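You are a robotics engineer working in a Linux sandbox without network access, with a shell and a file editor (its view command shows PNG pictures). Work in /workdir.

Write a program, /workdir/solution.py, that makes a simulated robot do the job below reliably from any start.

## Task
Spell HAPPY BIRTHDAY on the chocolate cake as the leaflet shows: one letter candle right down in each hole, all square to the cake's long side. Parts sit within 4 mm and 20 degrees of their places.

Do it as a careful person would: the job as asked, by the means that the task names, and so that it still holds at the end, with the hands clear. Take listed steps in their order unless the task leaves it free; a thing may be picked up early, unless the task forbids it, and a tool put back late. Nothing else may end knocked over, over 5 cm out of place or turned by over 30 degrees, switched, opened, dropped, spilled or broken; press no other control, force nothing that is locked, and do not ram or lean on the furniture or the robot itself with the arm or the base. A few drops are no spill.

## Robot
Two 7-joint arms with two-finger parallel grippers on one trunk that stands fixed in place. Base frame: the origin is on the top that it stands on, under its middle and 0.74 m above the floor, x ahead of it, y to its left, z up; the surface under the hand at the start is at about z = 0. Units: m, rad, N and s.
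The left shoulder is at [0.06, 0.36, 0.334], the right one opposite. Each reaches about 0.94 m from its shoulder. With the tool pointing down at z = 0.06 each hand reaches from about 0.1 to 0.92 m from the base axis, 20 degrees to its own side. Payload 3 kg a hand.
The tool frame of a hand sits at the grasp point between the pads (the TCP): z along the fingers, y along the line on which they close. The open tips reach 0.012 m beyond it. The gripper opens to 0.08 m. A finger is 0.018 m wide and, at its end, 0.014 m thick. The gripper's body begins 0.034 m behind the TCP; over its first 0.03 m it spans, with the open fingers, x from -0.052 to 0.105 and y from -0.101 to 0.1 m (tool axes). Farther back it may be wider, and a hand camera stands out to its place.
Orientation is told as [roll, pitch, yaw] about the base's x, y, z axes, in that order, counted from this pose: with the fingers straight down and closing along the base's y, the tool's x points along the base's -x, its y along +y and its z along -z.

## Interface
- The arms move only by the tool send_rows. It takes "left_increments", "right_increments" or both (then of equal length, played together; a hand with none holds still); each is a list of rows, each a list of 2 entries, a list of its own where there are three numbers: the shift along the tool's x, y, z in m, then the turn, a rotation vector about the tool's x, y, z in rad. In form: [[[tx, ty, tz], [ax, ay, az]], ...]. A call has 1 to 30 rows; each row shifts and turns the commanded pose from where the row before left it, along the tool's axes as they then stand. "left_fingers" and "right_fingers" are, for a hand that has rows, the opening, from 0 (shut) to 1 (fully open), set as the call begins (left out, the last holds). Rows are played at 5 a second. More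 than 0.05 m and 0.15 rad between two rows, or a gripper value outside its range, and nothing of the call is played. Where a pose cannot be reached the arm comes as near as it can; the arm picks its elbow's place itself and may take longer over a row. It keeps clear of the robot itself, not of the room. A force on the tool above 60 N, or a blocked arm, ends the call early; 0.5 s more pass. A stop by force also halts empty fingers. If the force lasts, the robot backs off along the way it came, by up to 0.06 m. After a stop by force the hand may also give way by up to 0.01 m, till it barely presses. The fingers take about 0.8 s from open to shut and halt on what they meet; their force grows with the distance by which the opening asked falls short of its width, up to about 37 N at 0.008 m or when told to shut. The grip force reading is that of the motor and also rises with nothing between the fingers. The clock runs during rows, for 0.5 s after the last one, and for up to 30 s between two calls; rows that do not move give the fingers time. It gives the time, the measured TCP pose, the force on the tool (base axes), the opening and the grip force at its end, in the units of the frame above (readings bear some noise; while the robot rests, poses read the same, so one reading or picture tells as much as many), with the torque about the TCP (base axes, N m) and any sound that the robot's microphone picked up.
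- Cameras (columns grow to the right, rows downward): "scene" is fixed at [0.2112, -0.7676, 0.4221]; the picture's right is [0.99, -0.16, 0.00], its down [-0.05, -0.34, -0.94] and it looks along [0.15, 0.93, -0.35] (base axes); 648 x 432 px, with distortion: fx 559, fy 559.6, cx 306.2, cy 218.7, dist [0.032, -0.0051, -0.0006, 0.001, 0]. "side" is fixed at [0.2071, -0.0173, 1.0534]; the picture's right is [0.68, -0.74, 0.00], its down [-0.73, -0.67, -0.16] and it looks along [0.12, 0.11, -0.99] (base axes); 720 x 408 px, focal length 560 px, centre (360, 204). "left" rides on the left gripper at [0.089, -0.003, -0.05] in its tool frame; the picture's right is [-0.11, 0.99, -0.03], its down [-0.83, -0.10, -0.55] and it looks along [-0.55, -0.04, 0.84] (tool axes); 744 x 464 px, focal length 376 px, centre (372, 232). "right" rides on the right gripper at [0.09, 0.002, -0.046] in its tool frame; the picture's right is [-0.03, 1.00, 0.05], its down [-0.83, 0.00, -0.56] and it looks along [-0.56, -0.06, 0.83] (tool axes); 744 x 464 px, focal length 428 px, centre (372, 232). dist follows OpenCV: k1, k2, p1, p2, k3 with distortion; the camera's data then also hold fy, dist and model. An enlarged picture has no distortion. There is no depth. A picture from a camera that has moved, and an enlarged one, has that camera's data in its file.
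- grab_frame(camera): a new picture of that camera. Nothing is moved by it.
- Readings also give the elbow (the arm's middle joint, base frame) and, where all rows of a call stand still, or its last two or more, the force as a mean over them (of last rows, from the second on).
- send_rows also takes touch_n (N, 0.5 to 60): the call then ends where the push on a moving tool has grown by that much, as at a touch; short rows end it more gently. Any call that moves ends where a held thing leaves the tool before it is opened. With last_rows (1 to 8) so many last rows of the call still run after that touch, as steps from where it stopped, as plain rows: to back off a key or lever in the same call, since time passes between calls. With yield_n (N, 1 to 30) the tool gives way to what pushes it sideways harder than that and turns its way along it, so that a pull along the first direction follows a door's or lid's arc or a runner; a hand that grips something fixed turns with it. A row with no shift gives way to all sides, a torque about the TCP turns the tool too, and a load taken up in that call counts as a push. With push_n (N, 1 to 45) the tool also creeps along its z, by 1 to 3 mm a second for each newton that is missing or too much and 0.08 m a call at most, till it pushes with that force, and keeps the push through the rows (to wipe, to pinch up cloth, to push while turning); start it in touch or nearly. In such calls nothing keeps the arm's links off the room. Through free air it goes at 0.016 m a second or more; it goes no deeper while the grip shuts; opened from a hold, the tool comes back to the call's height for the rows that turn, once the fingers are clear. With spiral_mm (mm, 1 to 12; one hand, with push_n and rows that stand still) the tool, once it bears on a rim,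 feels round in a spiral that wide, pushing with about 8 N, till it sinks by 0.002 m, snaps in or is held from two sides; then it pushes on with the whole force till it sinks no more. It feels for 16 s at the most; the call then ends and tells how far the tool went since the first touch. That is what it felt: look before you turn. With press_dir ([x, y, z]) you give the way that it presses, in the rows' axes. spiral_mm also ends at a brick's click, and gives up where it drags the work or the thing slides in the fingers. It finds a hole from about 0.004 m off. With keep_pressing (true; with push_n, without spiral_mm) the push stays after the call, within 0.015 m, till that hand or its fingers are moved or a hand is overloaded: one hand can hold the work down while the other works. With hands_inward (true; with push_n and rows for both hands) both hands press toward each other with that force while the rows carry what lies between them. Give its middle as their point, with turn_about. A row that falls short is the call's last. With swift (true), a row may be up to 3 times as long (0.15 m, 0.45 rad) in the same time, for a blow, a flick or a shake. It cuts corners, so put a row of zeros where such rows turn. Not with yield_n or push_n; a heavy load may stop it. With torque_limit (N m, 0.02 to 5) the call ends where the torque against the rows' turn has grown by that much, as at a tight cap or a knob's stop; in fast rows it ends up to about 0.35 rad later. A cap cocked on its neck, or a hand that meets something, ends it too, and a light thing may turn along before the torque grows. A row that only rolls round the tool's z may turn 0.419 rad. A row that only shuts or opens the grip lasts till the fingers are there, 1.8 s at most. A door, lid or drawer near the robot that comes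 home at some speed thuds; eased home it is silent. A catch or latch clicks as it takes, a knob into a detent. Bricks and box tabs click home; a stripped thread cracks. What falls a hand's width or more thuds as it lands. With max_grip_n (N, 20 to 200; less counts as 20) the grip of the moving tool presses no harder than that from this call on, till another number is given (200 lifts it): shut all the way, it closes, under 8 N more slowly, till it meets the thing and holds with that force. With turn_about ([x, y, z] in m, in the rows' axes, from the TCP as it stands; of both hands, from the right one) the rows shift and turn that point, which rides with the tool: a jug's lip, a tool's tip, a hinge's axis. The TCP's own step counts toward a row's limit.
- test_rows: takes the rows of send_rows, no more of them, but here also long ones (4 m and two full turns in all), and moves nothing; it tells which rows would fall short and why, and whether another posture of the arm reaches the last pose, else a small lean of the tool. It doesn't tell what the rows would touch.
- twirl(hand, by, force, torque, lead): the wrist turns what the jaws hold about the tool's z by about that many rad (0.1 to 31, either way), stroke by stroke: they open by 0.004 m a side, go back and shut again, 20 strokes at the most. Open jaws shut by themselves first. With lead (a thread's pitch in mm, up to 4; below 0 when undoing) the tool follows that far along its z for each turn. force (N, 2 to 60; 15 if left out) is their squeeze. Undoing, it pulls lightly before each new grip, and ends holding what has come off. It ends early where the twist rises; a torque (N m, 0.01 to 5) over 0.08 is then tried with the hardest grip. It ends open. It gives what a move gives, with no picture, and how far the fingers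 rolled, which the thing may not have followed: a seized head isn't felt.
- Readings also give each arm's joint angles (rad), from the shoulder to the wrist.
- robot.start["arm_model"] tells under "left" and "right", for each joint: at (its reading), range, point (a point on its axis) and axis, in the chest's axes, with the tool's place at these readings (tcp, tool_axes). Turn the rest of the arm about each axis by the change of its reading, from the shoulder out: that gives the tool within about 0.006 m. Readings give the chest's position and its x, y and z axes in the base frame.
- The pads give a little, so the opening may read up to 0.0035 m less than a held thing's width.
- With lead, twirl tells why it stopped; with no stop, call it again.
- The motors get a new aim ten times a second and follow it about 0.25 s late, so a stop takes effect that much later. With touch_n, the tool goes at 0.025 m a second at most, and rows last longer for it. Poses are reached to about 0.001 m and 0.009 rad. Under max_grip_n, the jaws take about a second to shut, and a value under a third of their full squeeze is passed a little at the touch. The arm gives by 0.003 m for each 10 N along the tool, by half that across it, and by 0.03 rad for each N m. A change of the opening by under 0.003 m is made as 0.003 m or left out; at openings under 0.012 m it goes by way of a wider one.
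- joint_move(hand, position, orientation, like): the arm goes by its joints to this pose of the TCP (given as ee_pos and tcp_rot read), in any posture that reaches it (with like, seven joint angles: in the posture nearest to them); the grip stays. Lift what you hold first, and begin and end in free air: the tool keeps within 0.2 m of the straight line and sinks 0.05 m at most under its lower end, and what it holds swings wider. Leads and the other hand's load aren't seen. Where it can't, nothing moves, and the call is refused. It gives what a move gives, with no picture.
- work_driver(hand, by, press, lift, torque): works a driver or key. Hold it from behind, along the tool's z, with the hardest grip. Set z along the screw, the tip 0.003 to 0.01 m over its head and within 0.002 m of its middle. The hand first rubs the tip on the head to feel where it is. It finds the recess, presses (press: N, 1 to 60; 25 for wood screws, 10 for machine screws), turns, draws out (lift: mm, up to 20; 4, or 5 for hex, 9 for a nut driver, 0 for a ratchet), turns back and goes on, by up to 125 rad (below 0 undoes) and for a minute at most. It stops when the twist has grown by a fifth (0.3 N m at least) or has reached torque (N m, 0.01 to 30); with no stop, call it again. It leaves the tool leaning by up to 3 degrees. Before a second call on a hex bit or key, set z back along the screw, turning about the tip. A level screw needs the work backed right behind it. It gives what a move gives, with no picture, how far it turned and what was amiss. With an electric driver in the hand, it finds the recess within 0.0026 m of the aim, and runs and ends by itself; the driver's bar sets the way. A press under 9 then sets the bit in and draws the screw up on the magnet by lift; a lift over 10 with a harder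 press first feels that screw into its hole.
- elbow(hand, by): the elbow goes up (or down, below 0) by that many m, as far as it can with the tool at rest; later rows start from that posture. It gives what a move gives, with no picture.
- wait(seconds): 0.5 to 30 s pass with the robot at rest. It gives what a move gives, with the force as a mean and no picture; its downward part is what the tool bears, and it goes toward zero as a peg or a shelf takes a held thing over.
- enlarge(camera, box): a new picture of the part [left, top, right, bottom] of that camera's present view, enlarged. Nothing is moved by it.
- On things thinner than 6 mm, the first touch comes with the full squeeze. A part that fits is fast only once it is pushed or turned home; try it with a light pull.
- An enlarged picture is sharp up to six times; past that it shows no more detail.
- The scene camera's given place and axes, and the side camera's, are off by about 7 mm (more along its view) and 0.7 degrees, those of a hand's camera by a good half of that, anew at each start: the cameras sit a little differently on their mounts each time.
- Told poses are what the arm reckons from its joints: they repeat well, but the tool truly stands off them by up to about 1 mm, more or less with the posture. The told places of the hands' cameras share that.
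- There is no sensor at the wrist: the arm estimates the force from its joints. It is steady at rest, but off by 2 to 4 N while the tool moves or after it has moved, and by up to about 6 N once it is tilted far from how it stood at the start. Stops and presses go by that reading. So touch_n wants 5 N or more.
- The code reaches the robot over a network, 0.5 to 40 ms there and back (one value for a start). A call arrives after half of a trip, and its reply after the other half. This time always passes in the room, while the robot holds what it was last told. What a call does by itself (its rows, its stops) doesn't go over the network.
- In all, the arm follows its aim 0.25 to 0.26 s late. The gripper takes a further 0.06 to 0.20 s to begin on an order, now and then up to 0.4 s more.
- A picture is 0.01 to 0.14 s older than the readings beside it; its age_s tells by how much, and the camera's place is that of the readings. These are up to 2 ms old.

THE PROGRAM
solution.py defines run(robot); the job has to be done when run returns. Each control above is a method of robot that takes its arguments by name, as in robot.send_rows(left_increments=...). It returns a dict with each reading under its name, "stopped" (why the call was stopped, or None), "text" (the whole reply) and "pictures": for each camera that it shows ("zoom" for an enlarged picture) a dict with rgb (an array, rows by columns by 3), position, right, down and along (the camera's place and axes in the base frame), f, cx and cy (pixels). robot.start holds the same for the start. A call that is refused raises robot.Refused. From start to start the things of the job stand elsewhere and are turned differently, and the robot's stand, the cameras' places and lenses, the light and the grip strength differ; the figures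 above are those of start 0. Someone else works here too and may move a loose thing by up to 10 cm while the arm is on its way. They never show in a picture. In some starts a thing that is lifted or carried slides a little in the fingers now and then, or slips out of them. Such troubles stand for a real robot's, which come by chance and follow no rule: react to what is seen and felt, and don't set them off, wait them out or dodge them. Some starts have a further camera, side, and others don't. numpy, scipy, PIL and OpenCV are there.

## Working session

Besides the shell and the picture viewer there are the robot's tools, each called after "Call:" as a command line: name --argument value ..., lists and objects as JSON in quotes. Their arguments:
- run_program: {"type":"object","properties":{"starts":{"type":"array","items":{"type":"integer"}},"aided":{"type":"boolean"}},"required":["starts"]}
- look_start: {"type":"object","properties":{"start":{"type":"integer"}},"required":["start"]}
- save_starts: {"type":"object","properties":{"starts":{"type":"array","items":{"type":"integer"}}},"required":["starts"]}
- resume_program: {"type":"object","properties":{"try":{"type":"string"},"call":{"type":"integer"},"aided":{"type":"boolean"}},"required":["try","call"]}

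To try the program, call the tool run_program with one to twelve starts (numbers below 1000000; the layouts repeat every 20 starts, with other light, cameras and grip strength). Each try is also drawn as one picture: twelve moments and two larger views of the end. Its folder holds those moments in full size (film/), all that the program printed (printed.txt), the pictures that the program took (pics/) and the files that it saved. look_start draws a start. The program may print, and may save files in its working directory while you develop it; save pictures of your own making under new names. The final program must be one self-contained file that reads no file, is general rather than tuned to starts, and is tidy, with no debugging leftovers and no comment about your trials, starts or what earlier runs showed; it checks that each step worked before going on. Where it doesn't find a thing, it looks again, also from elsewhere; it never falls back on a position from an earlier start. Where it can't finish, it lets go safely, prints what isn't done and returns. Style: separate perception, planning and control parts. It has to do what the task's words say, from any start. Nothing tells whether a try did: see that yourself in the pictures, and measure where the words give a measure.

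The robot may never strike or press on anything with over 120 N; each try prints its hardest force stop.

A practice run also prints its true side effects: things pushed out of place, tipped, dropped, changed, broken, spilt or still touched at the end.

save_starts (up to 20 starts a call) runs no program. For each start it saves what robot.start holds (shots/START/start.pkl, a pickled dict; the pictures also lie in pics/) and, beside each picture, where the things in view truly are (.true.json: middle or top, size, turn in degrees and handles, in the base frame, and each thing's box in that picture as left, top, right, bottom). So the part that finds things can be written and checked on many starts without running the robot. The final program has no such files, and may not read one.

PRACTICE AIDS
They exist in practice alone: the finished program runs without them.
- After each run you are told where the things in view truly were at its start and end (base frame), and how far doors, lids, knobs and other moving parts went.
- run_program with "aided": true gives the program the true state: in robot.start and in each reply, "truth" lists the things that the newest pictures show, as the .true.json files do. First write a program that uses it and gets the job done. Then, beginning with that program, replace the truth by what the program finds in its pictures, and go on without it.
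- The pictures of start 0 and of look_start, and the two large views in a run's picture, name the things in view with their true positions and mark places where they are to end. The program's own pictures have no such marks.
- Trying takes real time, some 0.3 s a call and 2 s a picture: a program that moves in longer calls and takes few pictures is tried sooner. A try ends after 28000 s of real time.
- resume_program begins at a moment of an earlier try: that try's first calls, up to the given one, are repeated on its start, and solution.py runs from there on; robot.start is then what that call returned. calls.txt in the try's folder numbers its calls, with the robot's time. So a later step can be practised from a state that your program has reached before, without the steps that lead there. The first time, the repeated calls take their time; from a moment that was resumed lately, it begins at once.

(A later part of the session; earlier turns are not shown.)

```bash
cd /workdir && cat tmp/devtail.py && sed -n 1,200p runs/017_start0/log.txt | cut -c1-220
```

```text
import time, pickle, traceback, functools
np.set_printoptions(suppress=True, linewidth=200, precision=3)
LOG=open('log.txt','w'); T0=time.time(); JOB=[None]; TRUTH={}; NCALL=[0]; NDUMP=[0]
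def log(*a): print('%4d %5.0f %4.0f/%4.0f'%(NCALL[0],JOB[0].rig.reading['t'] if JOB[0] else 0,time.process_time(),time.time()-T0),*a,file=LOG,flush=True)
class Spy:
    def __init__(s,r): s._r=r; s.start=r.start; s.Refused=r.Refused
    def __getattr__(s,n):
        f=getattr(s._r,n)
        def g(**k):
            NCALL[0]+=1; r=f(**k); j=JOB[0]
            if r.get('truth'): TRUTH['now']=r['truth']
            snd=[l for l in r.get('text','').split('\n') if 'sound' in l or 'heard' in l]
            if snd or r.get('stopped'): log('   !!',n,r.get('stopped'),snd)
            if n=='joint_move':
                dq=np.abs(np.subtract(r[k['hand']+'_joint angles'],k['like'])).max()
                if dq>0.3: log('   stray',k['hand'],np.array(k['like']),r[k['hand']+'_joint angles'])
            if j and j.load and n in('send_rows','joint_move'):
                h=j.load.hand
                if k.get('hand')==h or h+'_increments' in k:
                    T=Pose(r[h+'_ee_pos'],Rotation.from_euler('xyz',r[h+'_tcp_rot']).as_matrix()@TOOL_DOWN)
                    ts=[t for t in r.get('truth',[]) if t['name'][:8]=='letter '+j.load.candle.letter.lower() and np.linalg.norm(t['centre']-T.p)<0.05]
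                    if VERBOSE or 'touch_n' in k: log('     ',n[:5],T.p,r[h+'_width'],r[h+'_ft_force'],[((T.local(t['centre'])*1000).round(1),t['tilt']) for t in ts])
            return r
        return g
def truth_err(c,pose):
    m=pose(Z*c.shape.length/2); ts=[t for t in TRUTH.get('now',[]) if t['name'][:8]=='letter '+c.letter.lower()]
    if not ts: return ''
    t=min(ts,key=lambda t:np.linalg.norm(t['centre']-m)); return f"true err {((m-t['centre'])*1000).round(1)} tilt {t['tilt']} yaw {t['yaw']}"
def freeze(x):
    if isinstance(x,np.ndarray) and x.ndim==3 and x.dtype==np.uint8: return ('@jpg',cv2.imencode('.jpg',x,[cv2.IMWRITE_JPEG_QUALITY,97,cv2.IMWRITE_JPEG_SAMPLING_FACTOR,cv2.IMWRITE_JPEG_SAMPLING_FACTOR_444])[1])
    if isinstance(x,Shape): return ('@shape',x.letter,x.scale)
    if isinstance(x,(list,tuple)): return type(x)(freeze(v) for v in x)
    if isinstance(x,dict): return {k:freeze(v) for k,v in x.items()}
    if type(x).__name__ in('Pose','Box','Picture','Candle','Cake','Scene','Load','Fit','Descent','Socket'): return ('@obj',type(x).__name__,freeze(x.__dict__))
    return x
def dump(name,args):
    f=f'd{NCALL[0]:04d}_{name}.pkl'; pickle.dump(freeze(args),open(f,'wb')); return f
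def wrap(owner,name,after):
    f=owner[name] if isinstance(owner,dict) else getattr(owner,name)
    @functools.wraps(f)
    def g(*a,**k):
        r=f(*a,**k); after(r,*a); return r
    if isinstance(owner,dict): owner[name]=g
    else: setattr(owner,name,g)
def fitlog(name):
    def after(r,c,*a):
        o=c.pose.inv()@r.pose
        log(' ',name,c.letter,'sup %.2f'%r.support,np.round(r.spike_support,2),'tip',(o.p*1000).round(1),'mid',((o(c.shape.middle)-c.shape.middle)*1000).round(1),'rot',np.degrees(rotvec_of(o.R)).round(1),truth_err(c,r.pose)); dump(name,(c,*a))
    return after
G=globals()
wrap(G,'relocate',fitlog('relocate')); wrap(G,'locate_held',fitlog('locate_held'))
wrap(G,'find_cake',lambda r,*a:log('  find_cake %.2f'%r[0],r[1] and r[1].pose.p))
wrap(G,'adjust_cake',lambda r,*a:log('  cake',r[0].pose.p*1000,np.degrees(rotvec_of(r[0].pose.R))[2].round(1),round(r[0].scale,4),[(s.p*1000).round(1) for s in r[1].values()]))
wrap(G,'find_leaflet',lambda r,*a:log('  leaflet',r and (r.pose.p,r.half)))
wrap(G,'find_stands',lambda r,*a:(log('  stands',[(b.pose.p,b.half) for b in r[0]],r[1]),dump('find_stands',a)))
wrap(G,'read_spots',lambda r,*a:(log('  candles',len(r),'of',len(a[1]),' '.join(f'{c.letter}{(c.pose.p[:2]*1000).round()}' for c in r)),dump('read_spots',([(t,c,[id(p) for p in P]) for t,c,P in a[0]],{id(p):p for s in a[0] for p in s[2]},*a[1:],JOB[0].scene))))
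wrap(Planner,'picking',lambda r,p,hole:log('PICK',hole,GREETING[hole],r[0] and (r[0].hand,r[0].candle.pose.p,'tilt',np.degrees(angle_between(r[0].held.R[:,2],-Z)).round(),round(r[1].cost,2),r[1].posture)))
wrap(Planner,'watch_posture',lambda r,p,load,hover,top,*a:log('  top',top,'watch',r,r is not None and (p.rig.chain[OTHER[load.hand]].pose(r)(p.eyes.mount(OTHER[load.hand]).p)-(hover@load.held).p)@p.scene.cake.pose.R))
wrap(Planner,'views_around',lambda r,p,h,t,*a:log('  views',[(h,(p.rig.chain[h].pose(q)(p.eyes.mount(h).p)-t).round(2)) for h,q in r]))
_init=Setback.__init__
def _sb(s,*a): _init(s,*a); log('SETBACK',*a,[JOB[0].rig.joints(h) for h in HANDS]); dump('setback',(JOB[0].scene,JOB[0].load,JOB[0].eyes.correction,{k:v for k,v in JOB[0].rig.reading.items() if k!='pictures'},LAST[-2:]))
Setback.__init__=_sb
LAST=[]
wrap(Eyes,'look',lambda r,*a:(LAST.append(r),len(LAST)>2 and LAST.pop(0)))
VERBOSE=True
def run(robot):
    JOB[0]=Job(Spy(robot))
    try: JOB[0].run()
    except Exception: log(traceback.format_exc()); raise
    finally: dump('end',JOB[0].scene); log('END')
  20    21    2/  16   find_cake 1.94 [0.382 0.069 0.065]
  20    21    3/  18   find_cake 1.89 [0.384 0.07  0.065]
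  20    21    5/  19   find_cake 1.94 [0.384 0.07  0.065]
  20    21    6/  20   find_cake 1.48 [0.386 0.074 0.065]
  20    21    7/  22   find_cake 1.90 [0.384 0.074 0.065]
  20    21    8/  23   find_cake 1.93 [0.385 0.071 0.065]
  20    21    9/  23   cake [381.912  67.3    67.961] -81.5 1.0102 [array([-0.6,  3.7,  0. ]), array([ 0.9, -2.2,  1.8])]
  20    21   10/  24   leaflet (array([0.596, 0.073, 0.132]), array([0.219, 0.158, 0.011]))
  20    21   10/  24   views [('right', array([0.11, 0.06, 0.23])), ('right', array([-0.  , -0.12,  0.23])), ('right', array([-0.11,  0.06,  0.23]))]
  20    21   10/  24   views [('left', array([ 0.11, -0.06,  0.23])), ('left', array([-0.  ,  0.12,  0.23])), ('left', array([-0.11, -0.06,  0.23]))]
  40    62   10/  50   cake [383.197  68.24   67.838] -81.4 1.014 [array([ 2.6, -0.8, -0.2]), array([-1.3, -0.1, -0.6])]
  40    62   11/  51   leaflet (array([0.596, 0.071, 0.131]), array([0.221, 0.158, 0.011]))
  40    62   12/  52   stands [(array([0.336, 0.345, 0.013]), array([0.101, 0.114, 0.013])), (array([ 0.314, -0.247,  0.013]), array([0.096, 0.101, 0.013]))] [ 0.216 -0.289]
  40    62   12/  52   views [('left', array([ 0.16, -0.  ,  0.25])), ('left', array([-0.11,  0.18,  0.34])), ('right', array([-0.08, -0.14,  0.25]))]
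  52    83   13/  66   views [('left', array([ 0.  , -0.16,  0.25])), ('left', array([0.14, 0.08, 0.25])), ('left', array([-0.14,  0.08,  0.25]))]
  64   102   24/  89   candles 13 of 13 Y[412. 409.] A[412. 286.] Y[336. 348.] T[412. 348.] P[336. 286.] H[336. 409.] B[259. 287.] A[ 316. -185.] R[ 239. -193.] P[ 323. -246.] I[ 405. -298.] H[ 398. -237.] D[ 391. -177.]
  64   102   25/  90 PICK 0 H ('right', array([ 0.398, -0.237,  0.007]), 'tilt', np.float64(0.0), np.float64(0.56), array([ 0.342, -0.332,  0.006,  2.831,  0.003,  0.643, -1.232]))
  70   122   25/ 102   relocate H sup 0.91 [] tip [0.1 0.4 0.1] mid [0.1 0.4 0.1] rot [-0.   0.  -0.2] true err [-0.2  0.4  0.4] tilt 3 yaw -90.0
  72   124   25/ 104   relocate H sup 0.88 [] tip [ 0.4 -0.3  0.1] mid [ 0.4 -0.4  0.1] rot [ 0. -0.  0.] true err [0.1 0.8 0.5] tilt 3 yaw -90.0
  75   127   25/ 109       send_ [ 0.397 -0.238  0.088] 0.0092 [-1.5, -0.6, -1.7] [(array([ 1.4,  0. , 22.4]), 3)]
  76   129   25/ 112       send_ [ 0.398 -0.238  0.196] 0.0092 [-0.4, 0.2, 0.2] [(array([ 1.7, -0.4, 22.6]), 3)]
  77   131   25/ 115       joint [ 0.436 -0.066  0.211] 0.0092 [-2.0, 0.2, 0.3] [(array([ 1.9, -0.1, 22.8]), 3)]
  78   133   25/ 119       joint [0.383 0.13  0.198] 0.0092 [-1.5, -0.8, 1.1] [(array([ 1.1, -0.5, 22.7]), 3)]
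  78   135   25/ 119   top [ 0.937  0.283  0.051  2.065 -0.021  0.796 -0.723] watch [-0.01   0.614  0.786  1.352 -0.332  1.67  -2.687] [0.178 0.279 0.267]
  82   141   25/ 135       send_ [0.384 0.129 0.132] 0.0092 [-0.8, -0.9, 1.4] [(array([ 1.5, -0.3, 22.4]), 3)]
  84   143   26/ 136   locate_held H sup 0.86 [0.91 0.86] tip [ 0.3 -0.6 -0.6] mid [-1.5 -0.2 -0.6] rot [-0.6 -2.2  1.5] true err [-0.1  0.6  0.4] tilt 3 yaw -81.0
  85   143   26/ 140       send_ [0.406 0.135 0.129] 0.0092 [-1.7, 0.6, 1.3] [(array([ 1.6,  0.1, 22.2]), 1)]
  86   145   26/ 141       send_ [0.406 0.136 0.124] 0.0092 [-1.3, -0.1, 1.8] [(array([ 1.7,  0.1, 22.7]), 1)]
  87   146   26/ 145       send_ [0.406 0.135 0.115] 0.0092 [-1.1, -0.4, 1.2] [(array([ 0.8, -0. , 22. ]), 1)]
  88   148   26/ 147       send_ [0.406 0.135 0.099] 0.0092 [-1.0, -0.5, 2.6] [(array([ 1.2, -0.3, 22.4]), 1)]
  89   150   26/ 149       send_ [0.406 0.135 0.099] 0.0261 [-1.1, -0.5, 2.7] [(array([ 2.2, -1.2, 25.4]), 3)]
  92   154   26/ 151   relocate H sup 0.91 [] tip [0.8 0.8 0.6] mid [-0.7 -1.6  0.5] rot [ 2.9 -1.8 -1.3] true err [0.  1.2 0.6] tilt 3 yaw -83.0
  92   154   27/ 152 PICK 1 A ('left', array([ 0.316, -0.185,  0.007]), 'tilt', np.float64(0.0), np.float64(0.52), array([ 0.881,  0.335,  0.263,  2.007, -0.118,  0.813,  0.095]))
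 100   168   28/ 161   relocate A sup 0.91 [] tip [ 0.  -0.6  0. ] mid [ 0.  -0.5  0. ] rot [-0.1 -0.   1.4] true err [0.7 1.3 0.6] tilt 3 yaw -64.0
 102   170   28/ 163   relocate A sup 0.87 [] tip [-0.9 -0.2  0.1] mid [-0.9 -0.2  0.1] rot [-0.1 -0.   0.6] true err [1.3 0.6 0.7] tilt 3 yaw -64.0
 105   173   28/ 168       send_ [ 0.316 -0.185  0.088] 0.0092 [0.1, 0.8, -0.2] [(array([ 0.7,  0. , 22.3]), 4)]
 106   174   28/ 171       send_ [ 0.316 -0.184  0.196] 0.0092 [0.5, 0.7, -0.9] [(array([ 0.6, -1. , 22.2]), 4)]
 107   176   28/ 175       joint [0.394 0.06  0.197] 0.0092 [1.3, 0.2, 1.4] [(array([ 0.2,  0.3, 23. ]), 4)]
 107   179   28/ 176   top [ 0.661 -0.075  0.072  2.552  0.005  0.661 -0.689] watch [-0.537  0.454  1.188  1.944 -0.152  1.177 -1.842] [0.183 0.185 0.211]
 111   183   29/ 187       send_ [0.394 0.06  0.132] 0.0092 [-0.6, 0.8, 1.6] [(array([ 0.1,  0.2, 22.8]), 4)]
 113   185   29/ 189   locate_held A sup 0.88 [0.85 0.67] tip [-0.7  0.2 -0.5] mid [ 2.2  0.  -0.6] rot [ 0.2  3.5 -0.4] true err [-0.5  1.1  0.8] tilt 4 yaw -81.0
 114   185   29/ 192       send_ [0.411 0.101 0.129] 0.0092 [0.1, -0.9, 0.6] [(array([-0. ,  0.1, 22.2]), 0)]
 115   187   29/ 193       send_ [0.411 0.101 0.123] 0.0092 [0.5, 0.5, 2.3] [(array([ 0.1,  0.3, 22.5]), 0)]
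 116   188   29/ 196       send_ [0.411 0.101 0.115] 0.0092 [0.4, 3.6, 3.0] [(array([ 0.1, -0.5, 22.3]), 0)]
 117   190   29/ 200    !! send_rows stopped in row 6 (left hand): the force on the tool changed by as much as was asked; the commanded pose now lies on the row's line, as far along as the tool got []
 117   190   29/ 200       send_ [0.411 0.1   0.101] 0.0092 [0.5, 1.4, 0.8] [(array([ 0.3, -0.1, 22.6]), 0)]
 117   192   29/ 200 SETBACK the left arm fell short: stopped in row 6 (left hand): the force on the tool changed by as much as was asked; the commanded pose now lies on the row's line, as far along as the tool got [arra
 119   192   29/ 203       send_ [0.411 0.1   0.2  ] 0.0092 [0.6, 0.5, -0.3] [(array([ 0.4, -0.3, 22.3]), 1)]
 123   200   29/ 215       joint [0.394 0.171 0.3  ] 0.0092 [1.0, 0.6, 0.4] [(array([ 0.6,  0.3, 23.1]), 9)]
 124   201   29/ 217       joint [0.328 0.225 0.402] 0.0092 [0.8, 1.1, 0.2] [(array([ 0.4, -0.5, 22.4]), 20)]
 126   203   29/ 220       joint [0.319 0.098 0.398] 0.0092 [1.5, 1.9, 0.2] [(array([ 1.1, -0.2, 23.2]), 8)]
 128   204   29/ 223       joint [0.31  0.027 0.411] 0.0092 [0.6, 1.1, 0.2] [(array([ 0.4, -0.4, 22.6]), 4)]
 130   206   29/ 226       joint [0.422 0.179 0.532] 0.0092 [0.3, -0.2, 1.0] [(array([ 1. , -0. , 22.9]), 13)]
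 131   207   29/ 229       joint [0.419 0.36  0.646] 0.0092 [1.6, -0.1, 0.5] [(array([ 0.8, -0.1, 22.9]), 22)]
 137   213   30/ 238   find_cake 1.94 [0.383 0.069 0.068]
 137   213   30/ 238   find_cake 1.92 [0.384 0.068 0.068]
 137   213   31/ 239   find_cake 1.94 [0.383 0.068 0.068]
 137   213   32/ 239   find_cake 1.61 [0.384 0.07  0.068]
 137   213   32/ 240   find_cake 1.94 [0.383 0.068 0.068]
 137   213   33/ 241   find_cake 1.94 [0.382 0.068 0.068]
 137   213   33/ 241   cake [383.247  68.318  67.838] -81.4 1.014 [array([0., 0., 0.]), array([0., 0., 0.])]
 137   213   34/ 241   leaflet (array([0.597, 0.065, 0.132]), array([0.211, 0.158, 0.011]))
 137   213   35/ 242   stands [(array([0.338, 0.342, 0.013]), array([0.104, 0.113, 0.013])), (array([ 0.322, -0.241,  0.013]), array([0.103, 0.093, 0.013]))] [ 0.211 -0.287]
 137   213   35/ 243   views [('left', array([0.16, 0.03, 0.25])), ('left', array([-0.14,  0.16,  0.34])), ('left', array([-0.07, -0.2 ,  0.34]))]
 140   222   35/ 257       joint [0.468 0.35  0.443] 0.0092 [1.4, 1.9, 1.4] [(array([ 0.4,  0.4, 22.6]), 11)]
 141   224   35/ 261       joint [0.412 0.345 0.245] 0.0092 [0.6, 0.9, 2.7] [(array([ 0.7, -0.4, 22.6]), 2)]
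 143   227   35/ 265       joint [0.341 0.398 0.317] 0.0092 [1.0, -0.5, -0.1] [(array([ 0.7, -0.2, 22.9]), 0)]
 144   229   35/ 269       joint [0.264 0.445 0.329] 0.0092 [1.7, 0.6, 1.6] [(array([ 0.3,  0.3, 22.2]), 2)]
 146   231   35/ 273       joint [0.281 0.34  0.355] 0.0092 [-0.2, 2.0, 1.2] [(array([ 0.8, -0.5, 22.6]), 4)]
 147   234   35/ 276       joint [0.286 0.226 0.329] 0.0092 [0.8, 2.9, 1.2] [(array([ 1.2, -0.3, 22.8]), 2)]
 148   236   36/ 277   views [('left', array([ 0.03, -0.16,  0.25])), ('left', array([0.12, 0.1 , 0.25])), ('left', array([-0.15,  0.05,  0.25]))]
 149   236   36/ 282       joint [0.349 0.068 0.38 ] 0.0092 [0.3, 2.5, 0.3] [(array([ 0.8, -0.1, 22.3]), 6)]
 150   239   36/ 287       joint [ 0.368 -0.134  0.353] 0.0092 [0.2, 2.5, 1.7] [(array([ 0.6,  0.7, 22.8]), 3)]
 151   242   36/ 292       joint [ 0.325 -0.316  0.245] 0.0092 [0.7, 1.0, 1.2] [(array([ 0.5,  0.3, 22.6]), 2)]
 153   245   36/ 295       joint [ 0.347 -0.265  0.233] 0.0092 [-0.1, 0.4, 1.4] [(array([ 0.8,  0.2, 22.8]), 3)]
 154   246   36/ 299       joint [ 0.385 -0.202  0.244] 0.0092 [0.2, -0.1, 0.3] [(array([ 0.4,  0.3, 22.3]), 2)]
 156   248   36/ 303       joint [ 0.316 -0.201  0.207] 0.0092 [1.2, 1.8, 0.9] [(array([ 0.9, -0.3, 23.2]), 2)]
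 157   251   36/ 307       joint [ 0.256 -0.208  0.244] 0.0092 [0.5, 1.9, 0.0] [(array([ 1. , -0.5, 21.7]), 2)]
 158   253   44/ 316   candles 11 of 11 Y[337. 348.] Y[413. 409.] A[413. 287.] T[413. 347.] P[337. 287.] B[260. 287.] H[337. 409.] R[ 241. -193.] P[ 323. -246.] I[ 406. -298.] D[ 392. -176.]
 159   253   44/ 329       joint [ 0.33  -0.076  0.22 ] 0.0092 [0.5, -0.6, 1.1] [(array([ 0.3, -0.5, 22.1]), 8)]
 160   264   44/ 332       joint [0.394 0.057 0.198] 0.0092 [-1.3, 0.2, 0.9] [(array([ 0.4,  0.1, 22.7]), 1)]
 160   265   44/ 333   top [ 0.773 -0.051 -0.028  2.51  -0.065  0.731 -0.613] watch [ 0.34   0.159  0.09   2.074  0.436  1.148 -2.149] [0.239 0.157 0.173]
 164   271   44/ 345       send_ [0.395 0.057 0.132] 0.0092 [0.4, 0.4, 2.1] [(array([ 0.6, -0.4, 23. ]), 1)]
 166   272   45/ 347   locate_held A sup 0.87 [0.8  0.78] tip [ 0.7 -0.2 -0.1] mid [ 0.1 -0.1 -0.1] rot [-0.1 -0.8  0. ] true err [0.3 0.9 0.9] tilt 1 yaw -81.0
 167   272   45/ 350       send_ [0.412 0.101 0.129] 0.0092 [0.4, 0.2, 1.4] [(array([ 0.3,  0.1, 23.1]), 0)]
 168   275   45/ 352       send_ [0.412 0.1   0.124] 0.0092 [1.0, 1.5, 1.9] [(array([ 0.5, -0.5, 23. ]), 0)]
 169   276   45/ 355       send_ [0.411 0.1   0.115] 0.0092 [0.2, 3.3, 2.9] [(array([ 0.7, -0.2, 23.2]), 0)]
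 170   278   45/ 358    !! send_rows stopped in row 6 (left hand): the force on the tool changed by as much as was asked; the commanded pose now lies on the row's line, as far along as the tool got []
 170   278   45/ 358       send_ [0.412 0.1   0.1  ] 0.0092 [-0.1, 1.5, 1.8] [(array([ 0.9, -0.3, 23. ]), 1)]
 170   280   45/ 358 SETBACK the left arm fell short: stopped in row 6 (left hand): the force on the tool changed by as much as was asked; the commanded pose now lies on the row's line, as far along as the tool got [arra
 171   280   45/ 361       joint [0.531 0.207 0.376] 0.0092 [1.0, 0.2, -0.4] [(array([ 1.1, -0.3, 23.1]), 11)]
 172   281   45/ 363       joint [0.42  0.36  0.645] 0.0092 [2.0, 0.0, 1.0] [(array([ 0.7,  0.4, 23.6]), 22)]
 174   288   45/ 370 END
```

```bash
cd /workdir && cat src/d_plan.py src/e_choose.py
```

```text
# ======================================================================================
# Planning: postures and paths
# ======================================================================================

def hand_spheres(opening, mount):
    """Spheres (x, y, z, radius) in the tool frame that cover the fingers, the gripper and its camera."""
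    balls = []
    for side in (-1, 1):
        balls += [(0, side * (opening / 2 + 0.007), 0.003, 0.009), (0, side * (opening / 2 + 0.014), -0.018, 0.013)]
        balls += [(x, side * 0.091, -0.045, 0.012) for x in (-0.01, 0.01)]
        balls += [(side * 0.04, 0, -0.14, 0.046)]
    balls += [(0, y, -0.058, 0.025) for y in np.linspace(-0.078, 0.078, 7)]
    balls += [(0, y, -0.088, 0.031) for y in np.linspace(-0.074, 0.074, 5)]
    balls += [(-0.04, 0, -0.066, 0.024), (0.06, 0, -0.085, 0.02), (*mount([0, 0, -0.016]), 0.026)]
    return np.array(balls)


class Chain:
    """Kinematics and bulk of one arm, for many postures at once."""

    def __init__(self, model, chest):
        self.at = np.array(model["at"])
        self.low, self.high = np.array(model["range"]).T
        self.points = chest(model["point"])
        self.axes = unit(np.array(model["axis"]) @ chest.R.T)
        self.tool = chest @ Pose(model["tcp"], Rotation.from_matrix(np.transpose(model["tool_axes"])).as_matrix())
        self.skew = np.array([np.cross(np.eye(3), axis) for axis in self.axes])
        self.shoulder = self.points[0]
        self.column = np.array([(*self.shoulder[:2], z, r) for z, r in
                                ((0.02, 0.078), (0.07, 0.07), (0.12, 0.062), (0.16, 0.06), (0.2, 0.064), (0.25, 0.072))])

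    def forward(self, q):
        """Tool places, tool axes, joint points and joint axes."""
        delta = np.atleast_2d(q) - self.at
        R, shift = np.tile(np.eye(3), (len(delta), 1, 1)), np.zeros((len(delta), 3))
        points, axes = [], []
        for point, axis, skew, angle in zip(self.points, self.axes, self.skew, delta.T[..., None, None]):
            points.append(R @ point + shift)
            axes.append(R @ axis)
            R = R @ (np.eye(3) + np.sin(angle) * skew + (1 - np.cos(angle)) * (skew @ skew))
            shift = points[-1] - R @ point
        return R @ self.tool.p + shift, R @ self.tool.R, np.stack(points, 1), np.stack(axes, 1)

    def pose(self, q):
        place, R, _, _ = self.forward(q)
        return Pose(place[0], R[0])

    def inverse(self, goal, seeds, rounds=50, margin=0.03):
        """The posture that each seed leads to, and whether it reaches the goal."""
        low, high = self.low + margin, self.high - margin
        q = np.clip(np.atleast_2d(seeds), low, high)
        for _ in range(rounds):
            place, R, points, axes = self.forward(q)
            error = np.c_[goal.p - place, 0.3 * rotvec_of(goal.R @ R.transpose(0, 2, 1))]
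            if np.abs(error).max() < 2e-5:
                break
            J = np.concatenate([np.cross(axes, place[:, None] - points), 0.3 * axes], 2)
            for _ in range(2):
                step = (J @ np.linalg.solve(J.transpose(0, 2, 1) @ J + 1e-4 * np.eye(6), error[..., None]))[..., 0]
                J = J * ~(((q <= low) & (step < 0)) | ((q >= high) & (step > 0)))[..., None]
            step *= np.minimum(1, 0.4 / np.abs(step).max(1, keepdims=True).clip(1e-9))
            q = np.clip(q + step, low, high)
        return q, np.linalg.norm(error, axis=1) < 3e-4

    def solutions(self, goal, samples=150):
        """All postures that reach the goal, sampled over the last joint's range."""
        place, R, points, axes = (part[0] for part in self.forward(np.zeros(7)))
        shoulder, elbow, wrist, flange = points[[0, 3, 4, 6]]
        sign = np.sign(axes[0, 2])
        q7 = np.tile(np.linspace(self.low[6], self.high[6], samples), 2)
        whole, unrolled = goal @ Pose(place, R).inv(), turn(-q7[:, None] * axes[6])
        link6 = whole.R @ unrolled
        reach = shoulder - whole(flange + unrolled @ (wrist - flange))
        upper, fore = np.linalg.norm(shoulder - elbow), np.linalg.norm(wrist - elbow)
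        bend = (upper ** 2 + fore ** 2 - np.sum(reach ** 2, 1)) / (2 * upper * fore)
        q4 = 2 * np.pi - angle_between(shoulder - elbow, wrist - elbow) - np.arccos(bend.clip(-1, 1))
        a = np.einsum("nij,ni->nj", link6, reach)
        b = elbow - wrist + turn(-q4[:, None] * Y) @ (shoulder - elbow)
        pitch = b[:, 2] / np.hypot(a[:, 0], a[:, 2])
        q6 = np.repeat([1, -1], samples) * np.arccos(pitch.clip(-1, 1)) - np.arctan2(a[:, 0], a[:, 2])
        c = np.einsum("nij,nj->ni", turn(q6[:, None] * Y), a)
        q5 = np.arctan2(b[:, 1], b[:, 0]) - np.arctan2(c[:, 1], c[:, 0])
        link3 = link6 @ turn(-q6[:, None] * Y) @ turn(-q5[:, None] * Z) @ turn(-q4[:, None] * Y)
        q1, q2 = np.arctan2(link3[:, 1, 2], link3[:, 0, 2]), np.arccos(link3[:, 2, 2].clip(-1, 1))
        q3 = np.arctan2(link3[:, 2, 1], -link3[:, 2, 0])
        q = np.c_[sign * q1, q2, sign * q3, q4, sign * q5, q6, q7][(np.abs(bend) < 1) & (np.abs(pitch) < 1)]
        q = np.vstack([q, q * [1, -1, 1, 1, 1, 1, 1] + [np.pi, 0, np.pi, 0, 0, 0, 0]])
        q = (q - self.low) % (2 * np.pi) + self.low
        return q[self.slack(q).min(axis=1, initial=np.inf) > 0.03]

    def slack(self, q):
        return np.minimum(q - self.low, self.high - q)

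    def spheres(self, q, tool_balls):
        """Spheres of the upper arm, the forearm with the wrist, and the hand: each (postures, n, 4)."""
        place, R, points, axes = self.forward(q)
        shoulder, upper, elbow, wrist = (points[:, j] for j in (0, 2, 3, 4))
        fore = wrist + axes[:, 4] * np.sum((elbow - wrist) * axes[:, 4], 1, keepdims=True)
        knuckle = place + R[:, :, 2] * np.sum((wrist - place) * R[:, :, 2], 1, keepdims=True)

        def pack(balls):
            return np.stack([np.c_[centre, np.full(len(centre), radius)] for centre, radius in balls], 1)

        upper_arm = [(shoulder + k * 0.065 * axes[:, 1], 0.065) for k in (-1, 0, 1)]
        upper_arm += [(shoulder + t * (upper - shoulder), 0.064) for t in (0.25, 0.5, 0.75)]
        upper_arm += [(elbow + k * 0.05 * axes[:, 3], 0.065) for k in (-1, 1)]
        forearm = [(fore + t * (wrist - fore), 0.06) for t in (0.25, 0.42, 0.6, 0.8, 1)]
        forearm += [(fore + t * (wrist - fore) + k * 0.075 * axes[:, 5], 0.048) for t in (0.75, 1) for k in (-1, 1)]
        forearm += [(knuckle + t * R[:, :, 2], 0.05) for t in (-0.04, 0, 0.05)]
        centres = place[:, None] + tool_balls[:, :3] @ R.transpose(0, 2, 1)
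        radii = np.broadcast_to(tool_balls[:, 3:], (*centres.shape[:2], 1))
        return pack(upper_arm), pack(forearm), np.concatenate([centres, radii], 2)


def sphere_gap(a, b):
    """The least gap between two sets of spheres, for each posture."""
    a, b = a[..., :, None, :], b[..., None, :, :]
    return (np.linalg.norm(a[..., :3] - b[..., :3], axis=-1) - a[..., 3] - b[..., 3]).min(axis=(-1, -2))


class Space:
    """Where one arm is free to go, among the room's boxes and with the other arm at rest."""

    LINK_MARGIN = 0.012
    ARM_MARGIN = 0.025

    def __init__(self, chain, tool_balls, boxes, other_arm):
        self.chain, self.tool_balls, self.boxes, self.other_arm = chain, tool_balls, boxes, other_arm
        self.random = np.random.default_rng(0)

    def hand_clearance(self, pose):
        balls = np.c_[pose(self.tool_balls[:, :3]), self.tool_balls[:, 3]]
        gaps = [(box.distance(balls[:, :3]) - balls[:, 3]).min() for box in self.boxes]
        return min(*gaps, sphere_gap(balls, self.chain.column), sphere_gap(balls, self.other_arm))

    def gaps(self, q):
        """The clearance to each obstacle, for each posture."""
        upper_arm, forearm, hand = self.chain.spheres(q, self.tool_balls)
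        links = np.concatenate([upper_arm[:, 3:], forearm], 1) + [0, 0, 0, self.LINK_MARGIN]
        balls = np.concatenate([links, hand], 1)
        gaps = [(box.distance(balls[..., :3]) - balls[..., 3]).min(1) for box in self.boxes]
        outer = np.concatenate([forearm[:, 4:5], forearm[:, -3:], hand], 1)
        gaps += [sphere_gap(outer, self.chain.column), sphere_gap(outer, upper_arm[:, :6]),
                 sphere_gap(hand, forearm[:, :3]), sphere_gap(balls, self.other_arm) - self.ARM_MARGIN]
        return np.array(gaps)

    def clearance(self, q):
        return self.gaps(q).min(axis=0)

    def strain(self, q, gap):
        """How awkward each posture is: near joint limits, near obstacles, or with a low elbow."""
        limits = (np.maximum(0, 1 - self.chain.slack(q) / [0.4, 0.4, 0.4, 0.2, 0.4, 0.4, 0.4]) ** 2).sum(1)
        elbow_height = self.chain.forward(q)[2][:, 3, 2]
        return (4 * limits + 50 * np.maximum(0, 0.025 - gap) + 4 * np.maximum(0, 0.56 - elbow_height)
                + 6 * np.maximum(0, 1.1 - q[:, 3]))

    def posture(self, poses, near, least=0.002):
        """The best posture at the last pose among those that can follow all the poses: (cost, posture)."""
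        q = self.chain.solutions(poses[0])
        cost = np.zeros(len(q))
        for pose in poses:
            if len(q):
                moved, reached = self.chain.inverse(pose, q, rounds=12)
                gap = self.clearance(moved)
                good = reached & (np.abs(moved - q).max(1) < 0.6) & (gap > least)
                q, cost = moved[good], np.maximum(cost, self.strain(moved, gap))[good]
        if not len(q):
            return np.inf, None
        cost += 0.12 * np.linalg.norm(q - near, axis=1) + 0.1 * (np.abs(q[:, 2]) + np.abs(q[:, 4]))
        return cost.min(), q[cost.argmin()]

    def is_free(self, a, b, least):
        """Whether the straight way in joint space is clear; near its ends it may be as tight as they are."""
        steps = int(np.abs(b - a).max() / 0.04) + 3
        gaps = self.gaps(np.linspace(a, b, steps))
        ramp = np.arange(steps) * 0.001 - 0.003
        return bool((gaps >= np.minimum(least, np.minimum(gaps[:, :1] + ramp, gaps[:, -1:] + ramp[::-1]))).all())

    def path(self, start, goal, least=0.012):
        """Postures that lead from start to goal, or None."""
        if self.is_free(start, goal, least):
            return [start, goal]
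        nodes = [start, goal]
        for t, rise in product((0, 0.25, 0.5, 0.75, 1), (0.05, 0.1, 0.2)):
            q = start + t * (goal - start)
            nodes.append(self.chain.inverse(self.chain.pose(q).shifted(rise * Z), q)[0][0])
        for spread in (0.0, 0.3, 0.7):
            extra = start + self.random.uniform(0, 1, (60, 1)) * (goal - start) + self.random.normal(0, spread, (60, 7))
            nodes = np.vstack([nodes, np.clip(extra, self.chain.low + 0.1, self.chain.high - 0.1)[:60 if spread else 0]])
            nodes = nodes[(self.clearance(nodes) > least) | (np.arange(len(nodes)) < 2)]
            route = self.shortest_route(nodes, least)
            if route:
                return route
        return None

    def shortest_route(self, nodes, least):
        """Searches from node 0 to node 1, checking only the legs that a shortest route uses."""
        length = np.linalg.norm((nodes[:, None] - nodes) * [1, 1, 1, 1, 0.5, 0.7, 0.3], axis=2) + 0.1
        checked = set()
        for _ in range(120):
            _, before = dijkstra(length, indices=0, return_predecessors=True)
            if before[1] < 0:
                return None
            route = [1]
            while route[0]:
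                route.insert(0, before[route[0]])
            for a, b in zip(route, route[1:]):
                if (a, b) not in checked and not self.is_free(nodes[a], nodes[b], least):
                    length[a, b] = length[b, a] = 0
                    break
                checked.add((a, b))
            else:
                return list(nodes[route])
        return None


# ======================================================================================
# Planning: views, grips and transfers
# ======================================================================================

REST = np.array([0, -0.7, 0, 2.0, 0, 1.5, 0])   # raised, above the arm's own side of the table
FACE_OPENING = 0.026
ROOM = [Box.between(Pose(), *corners) for corners in (     # the trunk, and bounds that the arms keep within
    ([-0.3, -0.04, 0], [0.1, 0.04, 1.2]), ([-1, 0.66, 0], [2, 1, 2]), ([0.78, -1, 0], [1, 1, 2]))]
RING_RIM = 6 * MM * np.array([X, Y, -X, -Y])


@dataclass
class Descent:
    """A way straight down from a posture in free air to a pose of the tool."""

    cost: float
    posture: np.ndarray = None
    bottom: Pose = None


@dataclass
class Load:
    """A candle in a hand, and its pose in the tool frame."""

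    hand: str
    candle: Candle
    held: Pose


def straightened(candle):
    """The pose of a standing candle once the fingers have set it upright in its hole."""
    pivot = 0.012 * Z
    return Pose(candle.pose(pivot) - pivot, swing(candle.pose.R[:, 2], Z) @ candle.pose.R)


def face_grip(shape, side, tilt):
    """The tool in the candle's frame, with the pads on the letter's faces and the camera raised by the tilt."""
    return Pose((shape.length - 10 * MM) * Z, turn(side * np.pi * Z) @ TOOL_DOWN @ turn(np.radians(tilt) * Y))


class Planner:
    """Chooses views, grips and ways from the robot's state and the scene. It moves nothing."""

    def __init__(self, rig, eyes, scene):
        self.rig, self.eyes, self.scene = rig, eyes, scene
        self.tried = Counter()      # choices that were made before cost more, so that a new attempt differs

    def obstacles(self, without):
        scene = self.scene
        if not scene.leaflet:
            return ROOM + [Box.between(Pose(), [0.2, -1, -1], [1, 1, 0.29])]
        table = Box.between(Pose(), [-1, -1, -1], [1, 1, scene.cake.table_height])
        return ROOM + [table, scene.cake.box()] + scene.stands + scene.things(without)

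    def arm_spheres(self, hand, postures):
        chain = self.rig.chain[hand]
        parts = chain.spheres(postures, hand_spheres(FACE_OPENING, self.eyes.mount(hand)))
        return np.vstack([chain.column] + [part.reshape(-1, 4) for part in parts])

    def space(self, hand, opening=FACE_OPENING, without=None, other_postures=REST):
        return Space(self.rig.chain[hand], hand_spheres(opening, self.eyes.mount(hand)), self.obstacles(without),
                     self.arm_spheres(OTHER[hand], other_postures))

    def low_zone(self):
        """Up to here a candle on the cake could reach, wherever the cake is."""
        top = self.scene.cake.pose.p[2] if self.scene.cake else WORK_CENTRE[2]
        return Box.between(Pose(), [-1, -1, -1], [1, 1, top + 0.05])

    def route(self, hand, posture, load):
        space = self.space(hand, self.rig.width(hand), other_postures=self.rig.joints(OTHER[hand]))
        space.boxes.append(self.low_zone())
        if load and load.hand == hand:
            balls = np.c_[load.held(np.outer([0, 0.015, 0.046], Z)), [0.006, 0.01, 0.018]]
            space.tool_balls = np.vstack([space.tool_balls, balls])
        return space.path(self.rig.joints(hand), posture)

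    # ----- views

    def view_pose(self, hand, target, azimuth, elevation, distance):
        """The tool's pose when its camera looks at the target from this direction (in degrees)."""
        back, down = (direction(np.radians(azimuth), np.radians(elevation + extra)) for extra in (0, 90))
        return Pose(target + distance * back, np.c_[np.cross(back, down), down, -back]) @ self.eyes.mount(hand).inv()

    def view_posture(self, space, hand, pose):
        if space.hand_clearance(pose) < 0.02:
            return np.inf, None
        return space.posture([pose], self.rig.joints(hand), least=0.015)

    def overviews(self, hand, attempt):
        """Postures high above the table, from which the hand's half of it and the leaflet show."""
        side, space, sway = SIDE[hand], self.space(hand), (0, 12, -12)[attempt % 3]
        views = (([0.35, side * 0.22, 0.03], 0, 80), ([0.5, side * 0.03, 0.08], 30, 52), ([0.48, side * 0.03, 0.08], 8, 56))
        found = [self.view_posture(space, hand, self.view_pose(hand, np.array(target), 180 - side * aside + sway, elevation, 0.46))
                 for target, aside, elevation in views]
        return [posture for _, posture in found if posture is not None]

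    def views_around(self, hands, target, count, stations, attempt=0):
        """(hand, posture) for views of the target from directions far apart. A station is (elevation, distance)."""
        options = []
        for hand in hands:
            space = self.space(hand)
            for azimuth in np.arange(0, 360, 30) + 10 * attempt:
                for rank, station in enumerate(stations):
                    pose = self.view_pose(hand, target, azimuth, *station)
                    eye = pose(self.eyes.mount(hand).p)
                    if self.scene.leaflet.hides(eye, target + 15 * RING_RIM).any():
                        continue
                    cost, posture = self.view_posture(space, hand, pose)
                    if cost < 2.5:
                        options.append((cost + 0.3 * rank, np.radians(azimuth), hand, posture))
                        break

        def drawback(chosen):
            alike = [1.5 * np.cos(2 * (a[1] - b[1])) + np.cos(a[1] - b[1]) + 0.3 * (a[2] != b[2]) for a, b in combinations(chosen, 2)]
            return sum(option[0] for option in chosen) + sum(alike)

        chosen = min(combinations(options, min(count, len(options))), key=drawback)
        return sorted((option[2:] for option in chosen), key=lambda view: (view[0], view[1][6]))

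    def watch_posture(self, load, hover, top, target):
        """A posture from which the free hand's camera sees both the hovering spike and the target hole."""
        holder, hand = load.hand, OTHER[load.hand]
        chain, candle = self.rig.chain[holder], replace(load.candle, pose=hover @ load.held)
        seated = hover.shifted(target - CAKE_DEPTH * Z - candle.pose.p)
        postures = [chain.inverse(pose, top)[0][0] for pose in (hover, seated, seated.shifted(0.09 * Z))]
        space = self.space(hand, other_postures=np.array([top] + postures))
        things = self.scene.things()
        covers = things + hand_boxes(hover, self.rig.width(holder), self.eyes.mount(holder)) + [candle.box()]
        spike = candle.pose(np.outer([-4, 2, 8, 14, 20], MM * Z))
        options = []
        for view in product(range(0, 360, 12), (22, 30, 38, 46), (0.26, 0.33, 0.42, 0.52)):
            pose = self.view_pose(hand, spike[2], *view)
            eye = pose(self.eyes.mount(hand).p)
            if hidden(eye, np.vstack([spike, target + RING_RIM]), covers).any() or space.hand_clearance(pose) < 0.04:
                continue
            behind = eye + (spike - eye) * (eye[2] - target[2]) / (eye[2] - spike[:, 2:])
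            crowded = (np.linalg.norm(behind[:, None] - self.scene.cake.holes, axis=2).min(1) < 9 * MM) | hidden(eye, behind, things)
            if np.linalg.norm(behind - target, axis=1).min() > 9 * MM:
                end_on = abs(direction(np.radians(view[0]), 0) @ hover.R[:, 0]) ** 3
                options.append((1.5 * crowded.mean() + 2 * end_on + 3 * view[2] + abs(view[1] - 33) / 30
                                + self.tried[hand, view[0] // 36], view[0] // 36, pose))
        best = (np.inf, None, None)
        for drawback, sector, pose in sorted(options, key=lambda option: option[0]):
            if drawback + 0.5 > best[0]:
                break
            cost, posture = space.posture([pose], self.rig.joints(hand), least=0.015)
            if drawback + cost < best[0]:
                best = (drawback + cost, sector, posture)
        self.tried[hand, best[1]] += 1
        return best[2]

    # ----- transfers

    def descent(self, space, way, rises, near):
        """The way leads from the lowest pose to the foot of a vertical rise, the highest one that can be had."""
        if min(space.hand_clearance(pose) for pose in way) > 0.002:
            for rank, rise in enumerate(rises):
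                upward = [way[-1].shifted(height * Z) for height in np.linspace(0, rise, int(rise / 0.045) + 2)[1:]]
                cost, posture = space.posture(way + upward, near)
                if posture is not None:
                    return Descent(cost + rank, posture, way[-1])
        return Descent(np.inf)

    def hover_pose(self, load, seat):
        """The tool's pose when the spike hangs beside its hole, over plain icing, and its camera sees the ring."""
        cake = self.scene.cake
        ring = cake.pose.local(seat.p) * [1, 1, 0]
        poses = [Pose(cake.pose(ring + [aside * MM, -np.sign(ring[1]) * 0.023, 0.011]), seat.R) @ load.held.inv()
                 for aside in (0, 20, -20, 40, -40, 55, -55) if abs(ring[0] + aside * MM) < 0.108 * cake.scale]
        for pose in poses:
            covers = self.scene.things(load.candle) + [replace(load.candle, pose=pose @ load.held).box()]
            if self.eyes.preview(load.hand, pose, LETTER_THICKNESS).sees(cake.pose(ring) + RING_RIM, covers).all():
                return pose, 0.0
        return poses[0], 0.7

    def placing(self, load, hole, near):
        """The descent to the hover beside the hole, and the candle's pose in the hole."""
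        space, options = self.space(load.hand, without=load.candle), []
        for half_turns in range(1 + (load.candle.letter in SYMMETRIC)):
            seat = self.scene.cake.seat(hole) @ Pose(R=turn(half_turns * np.pi * Z))
            hover, drawback = self.hover_pose(load, seat)
            seated = seat @ load.held.inv()
            descent = self.descent(space, [seated, seated.shifted(0.035 * Z), hover], (0.065, 0.045), near)
            options.append((replace(descent, cost=descent.cost + drawback), seat))
        return min(options, key=lambda option: option[0].cost)

    def picking(self, hole):
        """Which candle which hand should take for this hole, and the descent to it."""
        best = (np.inf, None, None, None)
        candles = [candle for candle in self.scene.loose if candle.letter == GREETING[hole]]
        for tilt in (0, 12, 24):
            for candle, hand, side in product(candles, HANDS, (0, 1)):
                key = (candles.index(candle), hand, side)
                extra = tilt / 30 + 1.5 * self.tried[key]
                if best[0] < extra + 1.2:
                    continue
                tool = straightened(candle) @ face_grip(candle.shape, side, tilt)
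                descent = self.descent(self.space(hand, without=candle), [tool], (0.135, 0.09), REST)
                if descent.cost + extra < best[0]:
                    load = Load(hand, candle, face_grip(candle.shape, side, tilt).inv())
                    cost = descent.cost + extra + self.placing(load, hole, descent.posture)[0].cost
                    if cost < best[0]:
                        best = (cost, key, load, descent)
        self.tried[best[1]] += 1
        return best[2:]
```

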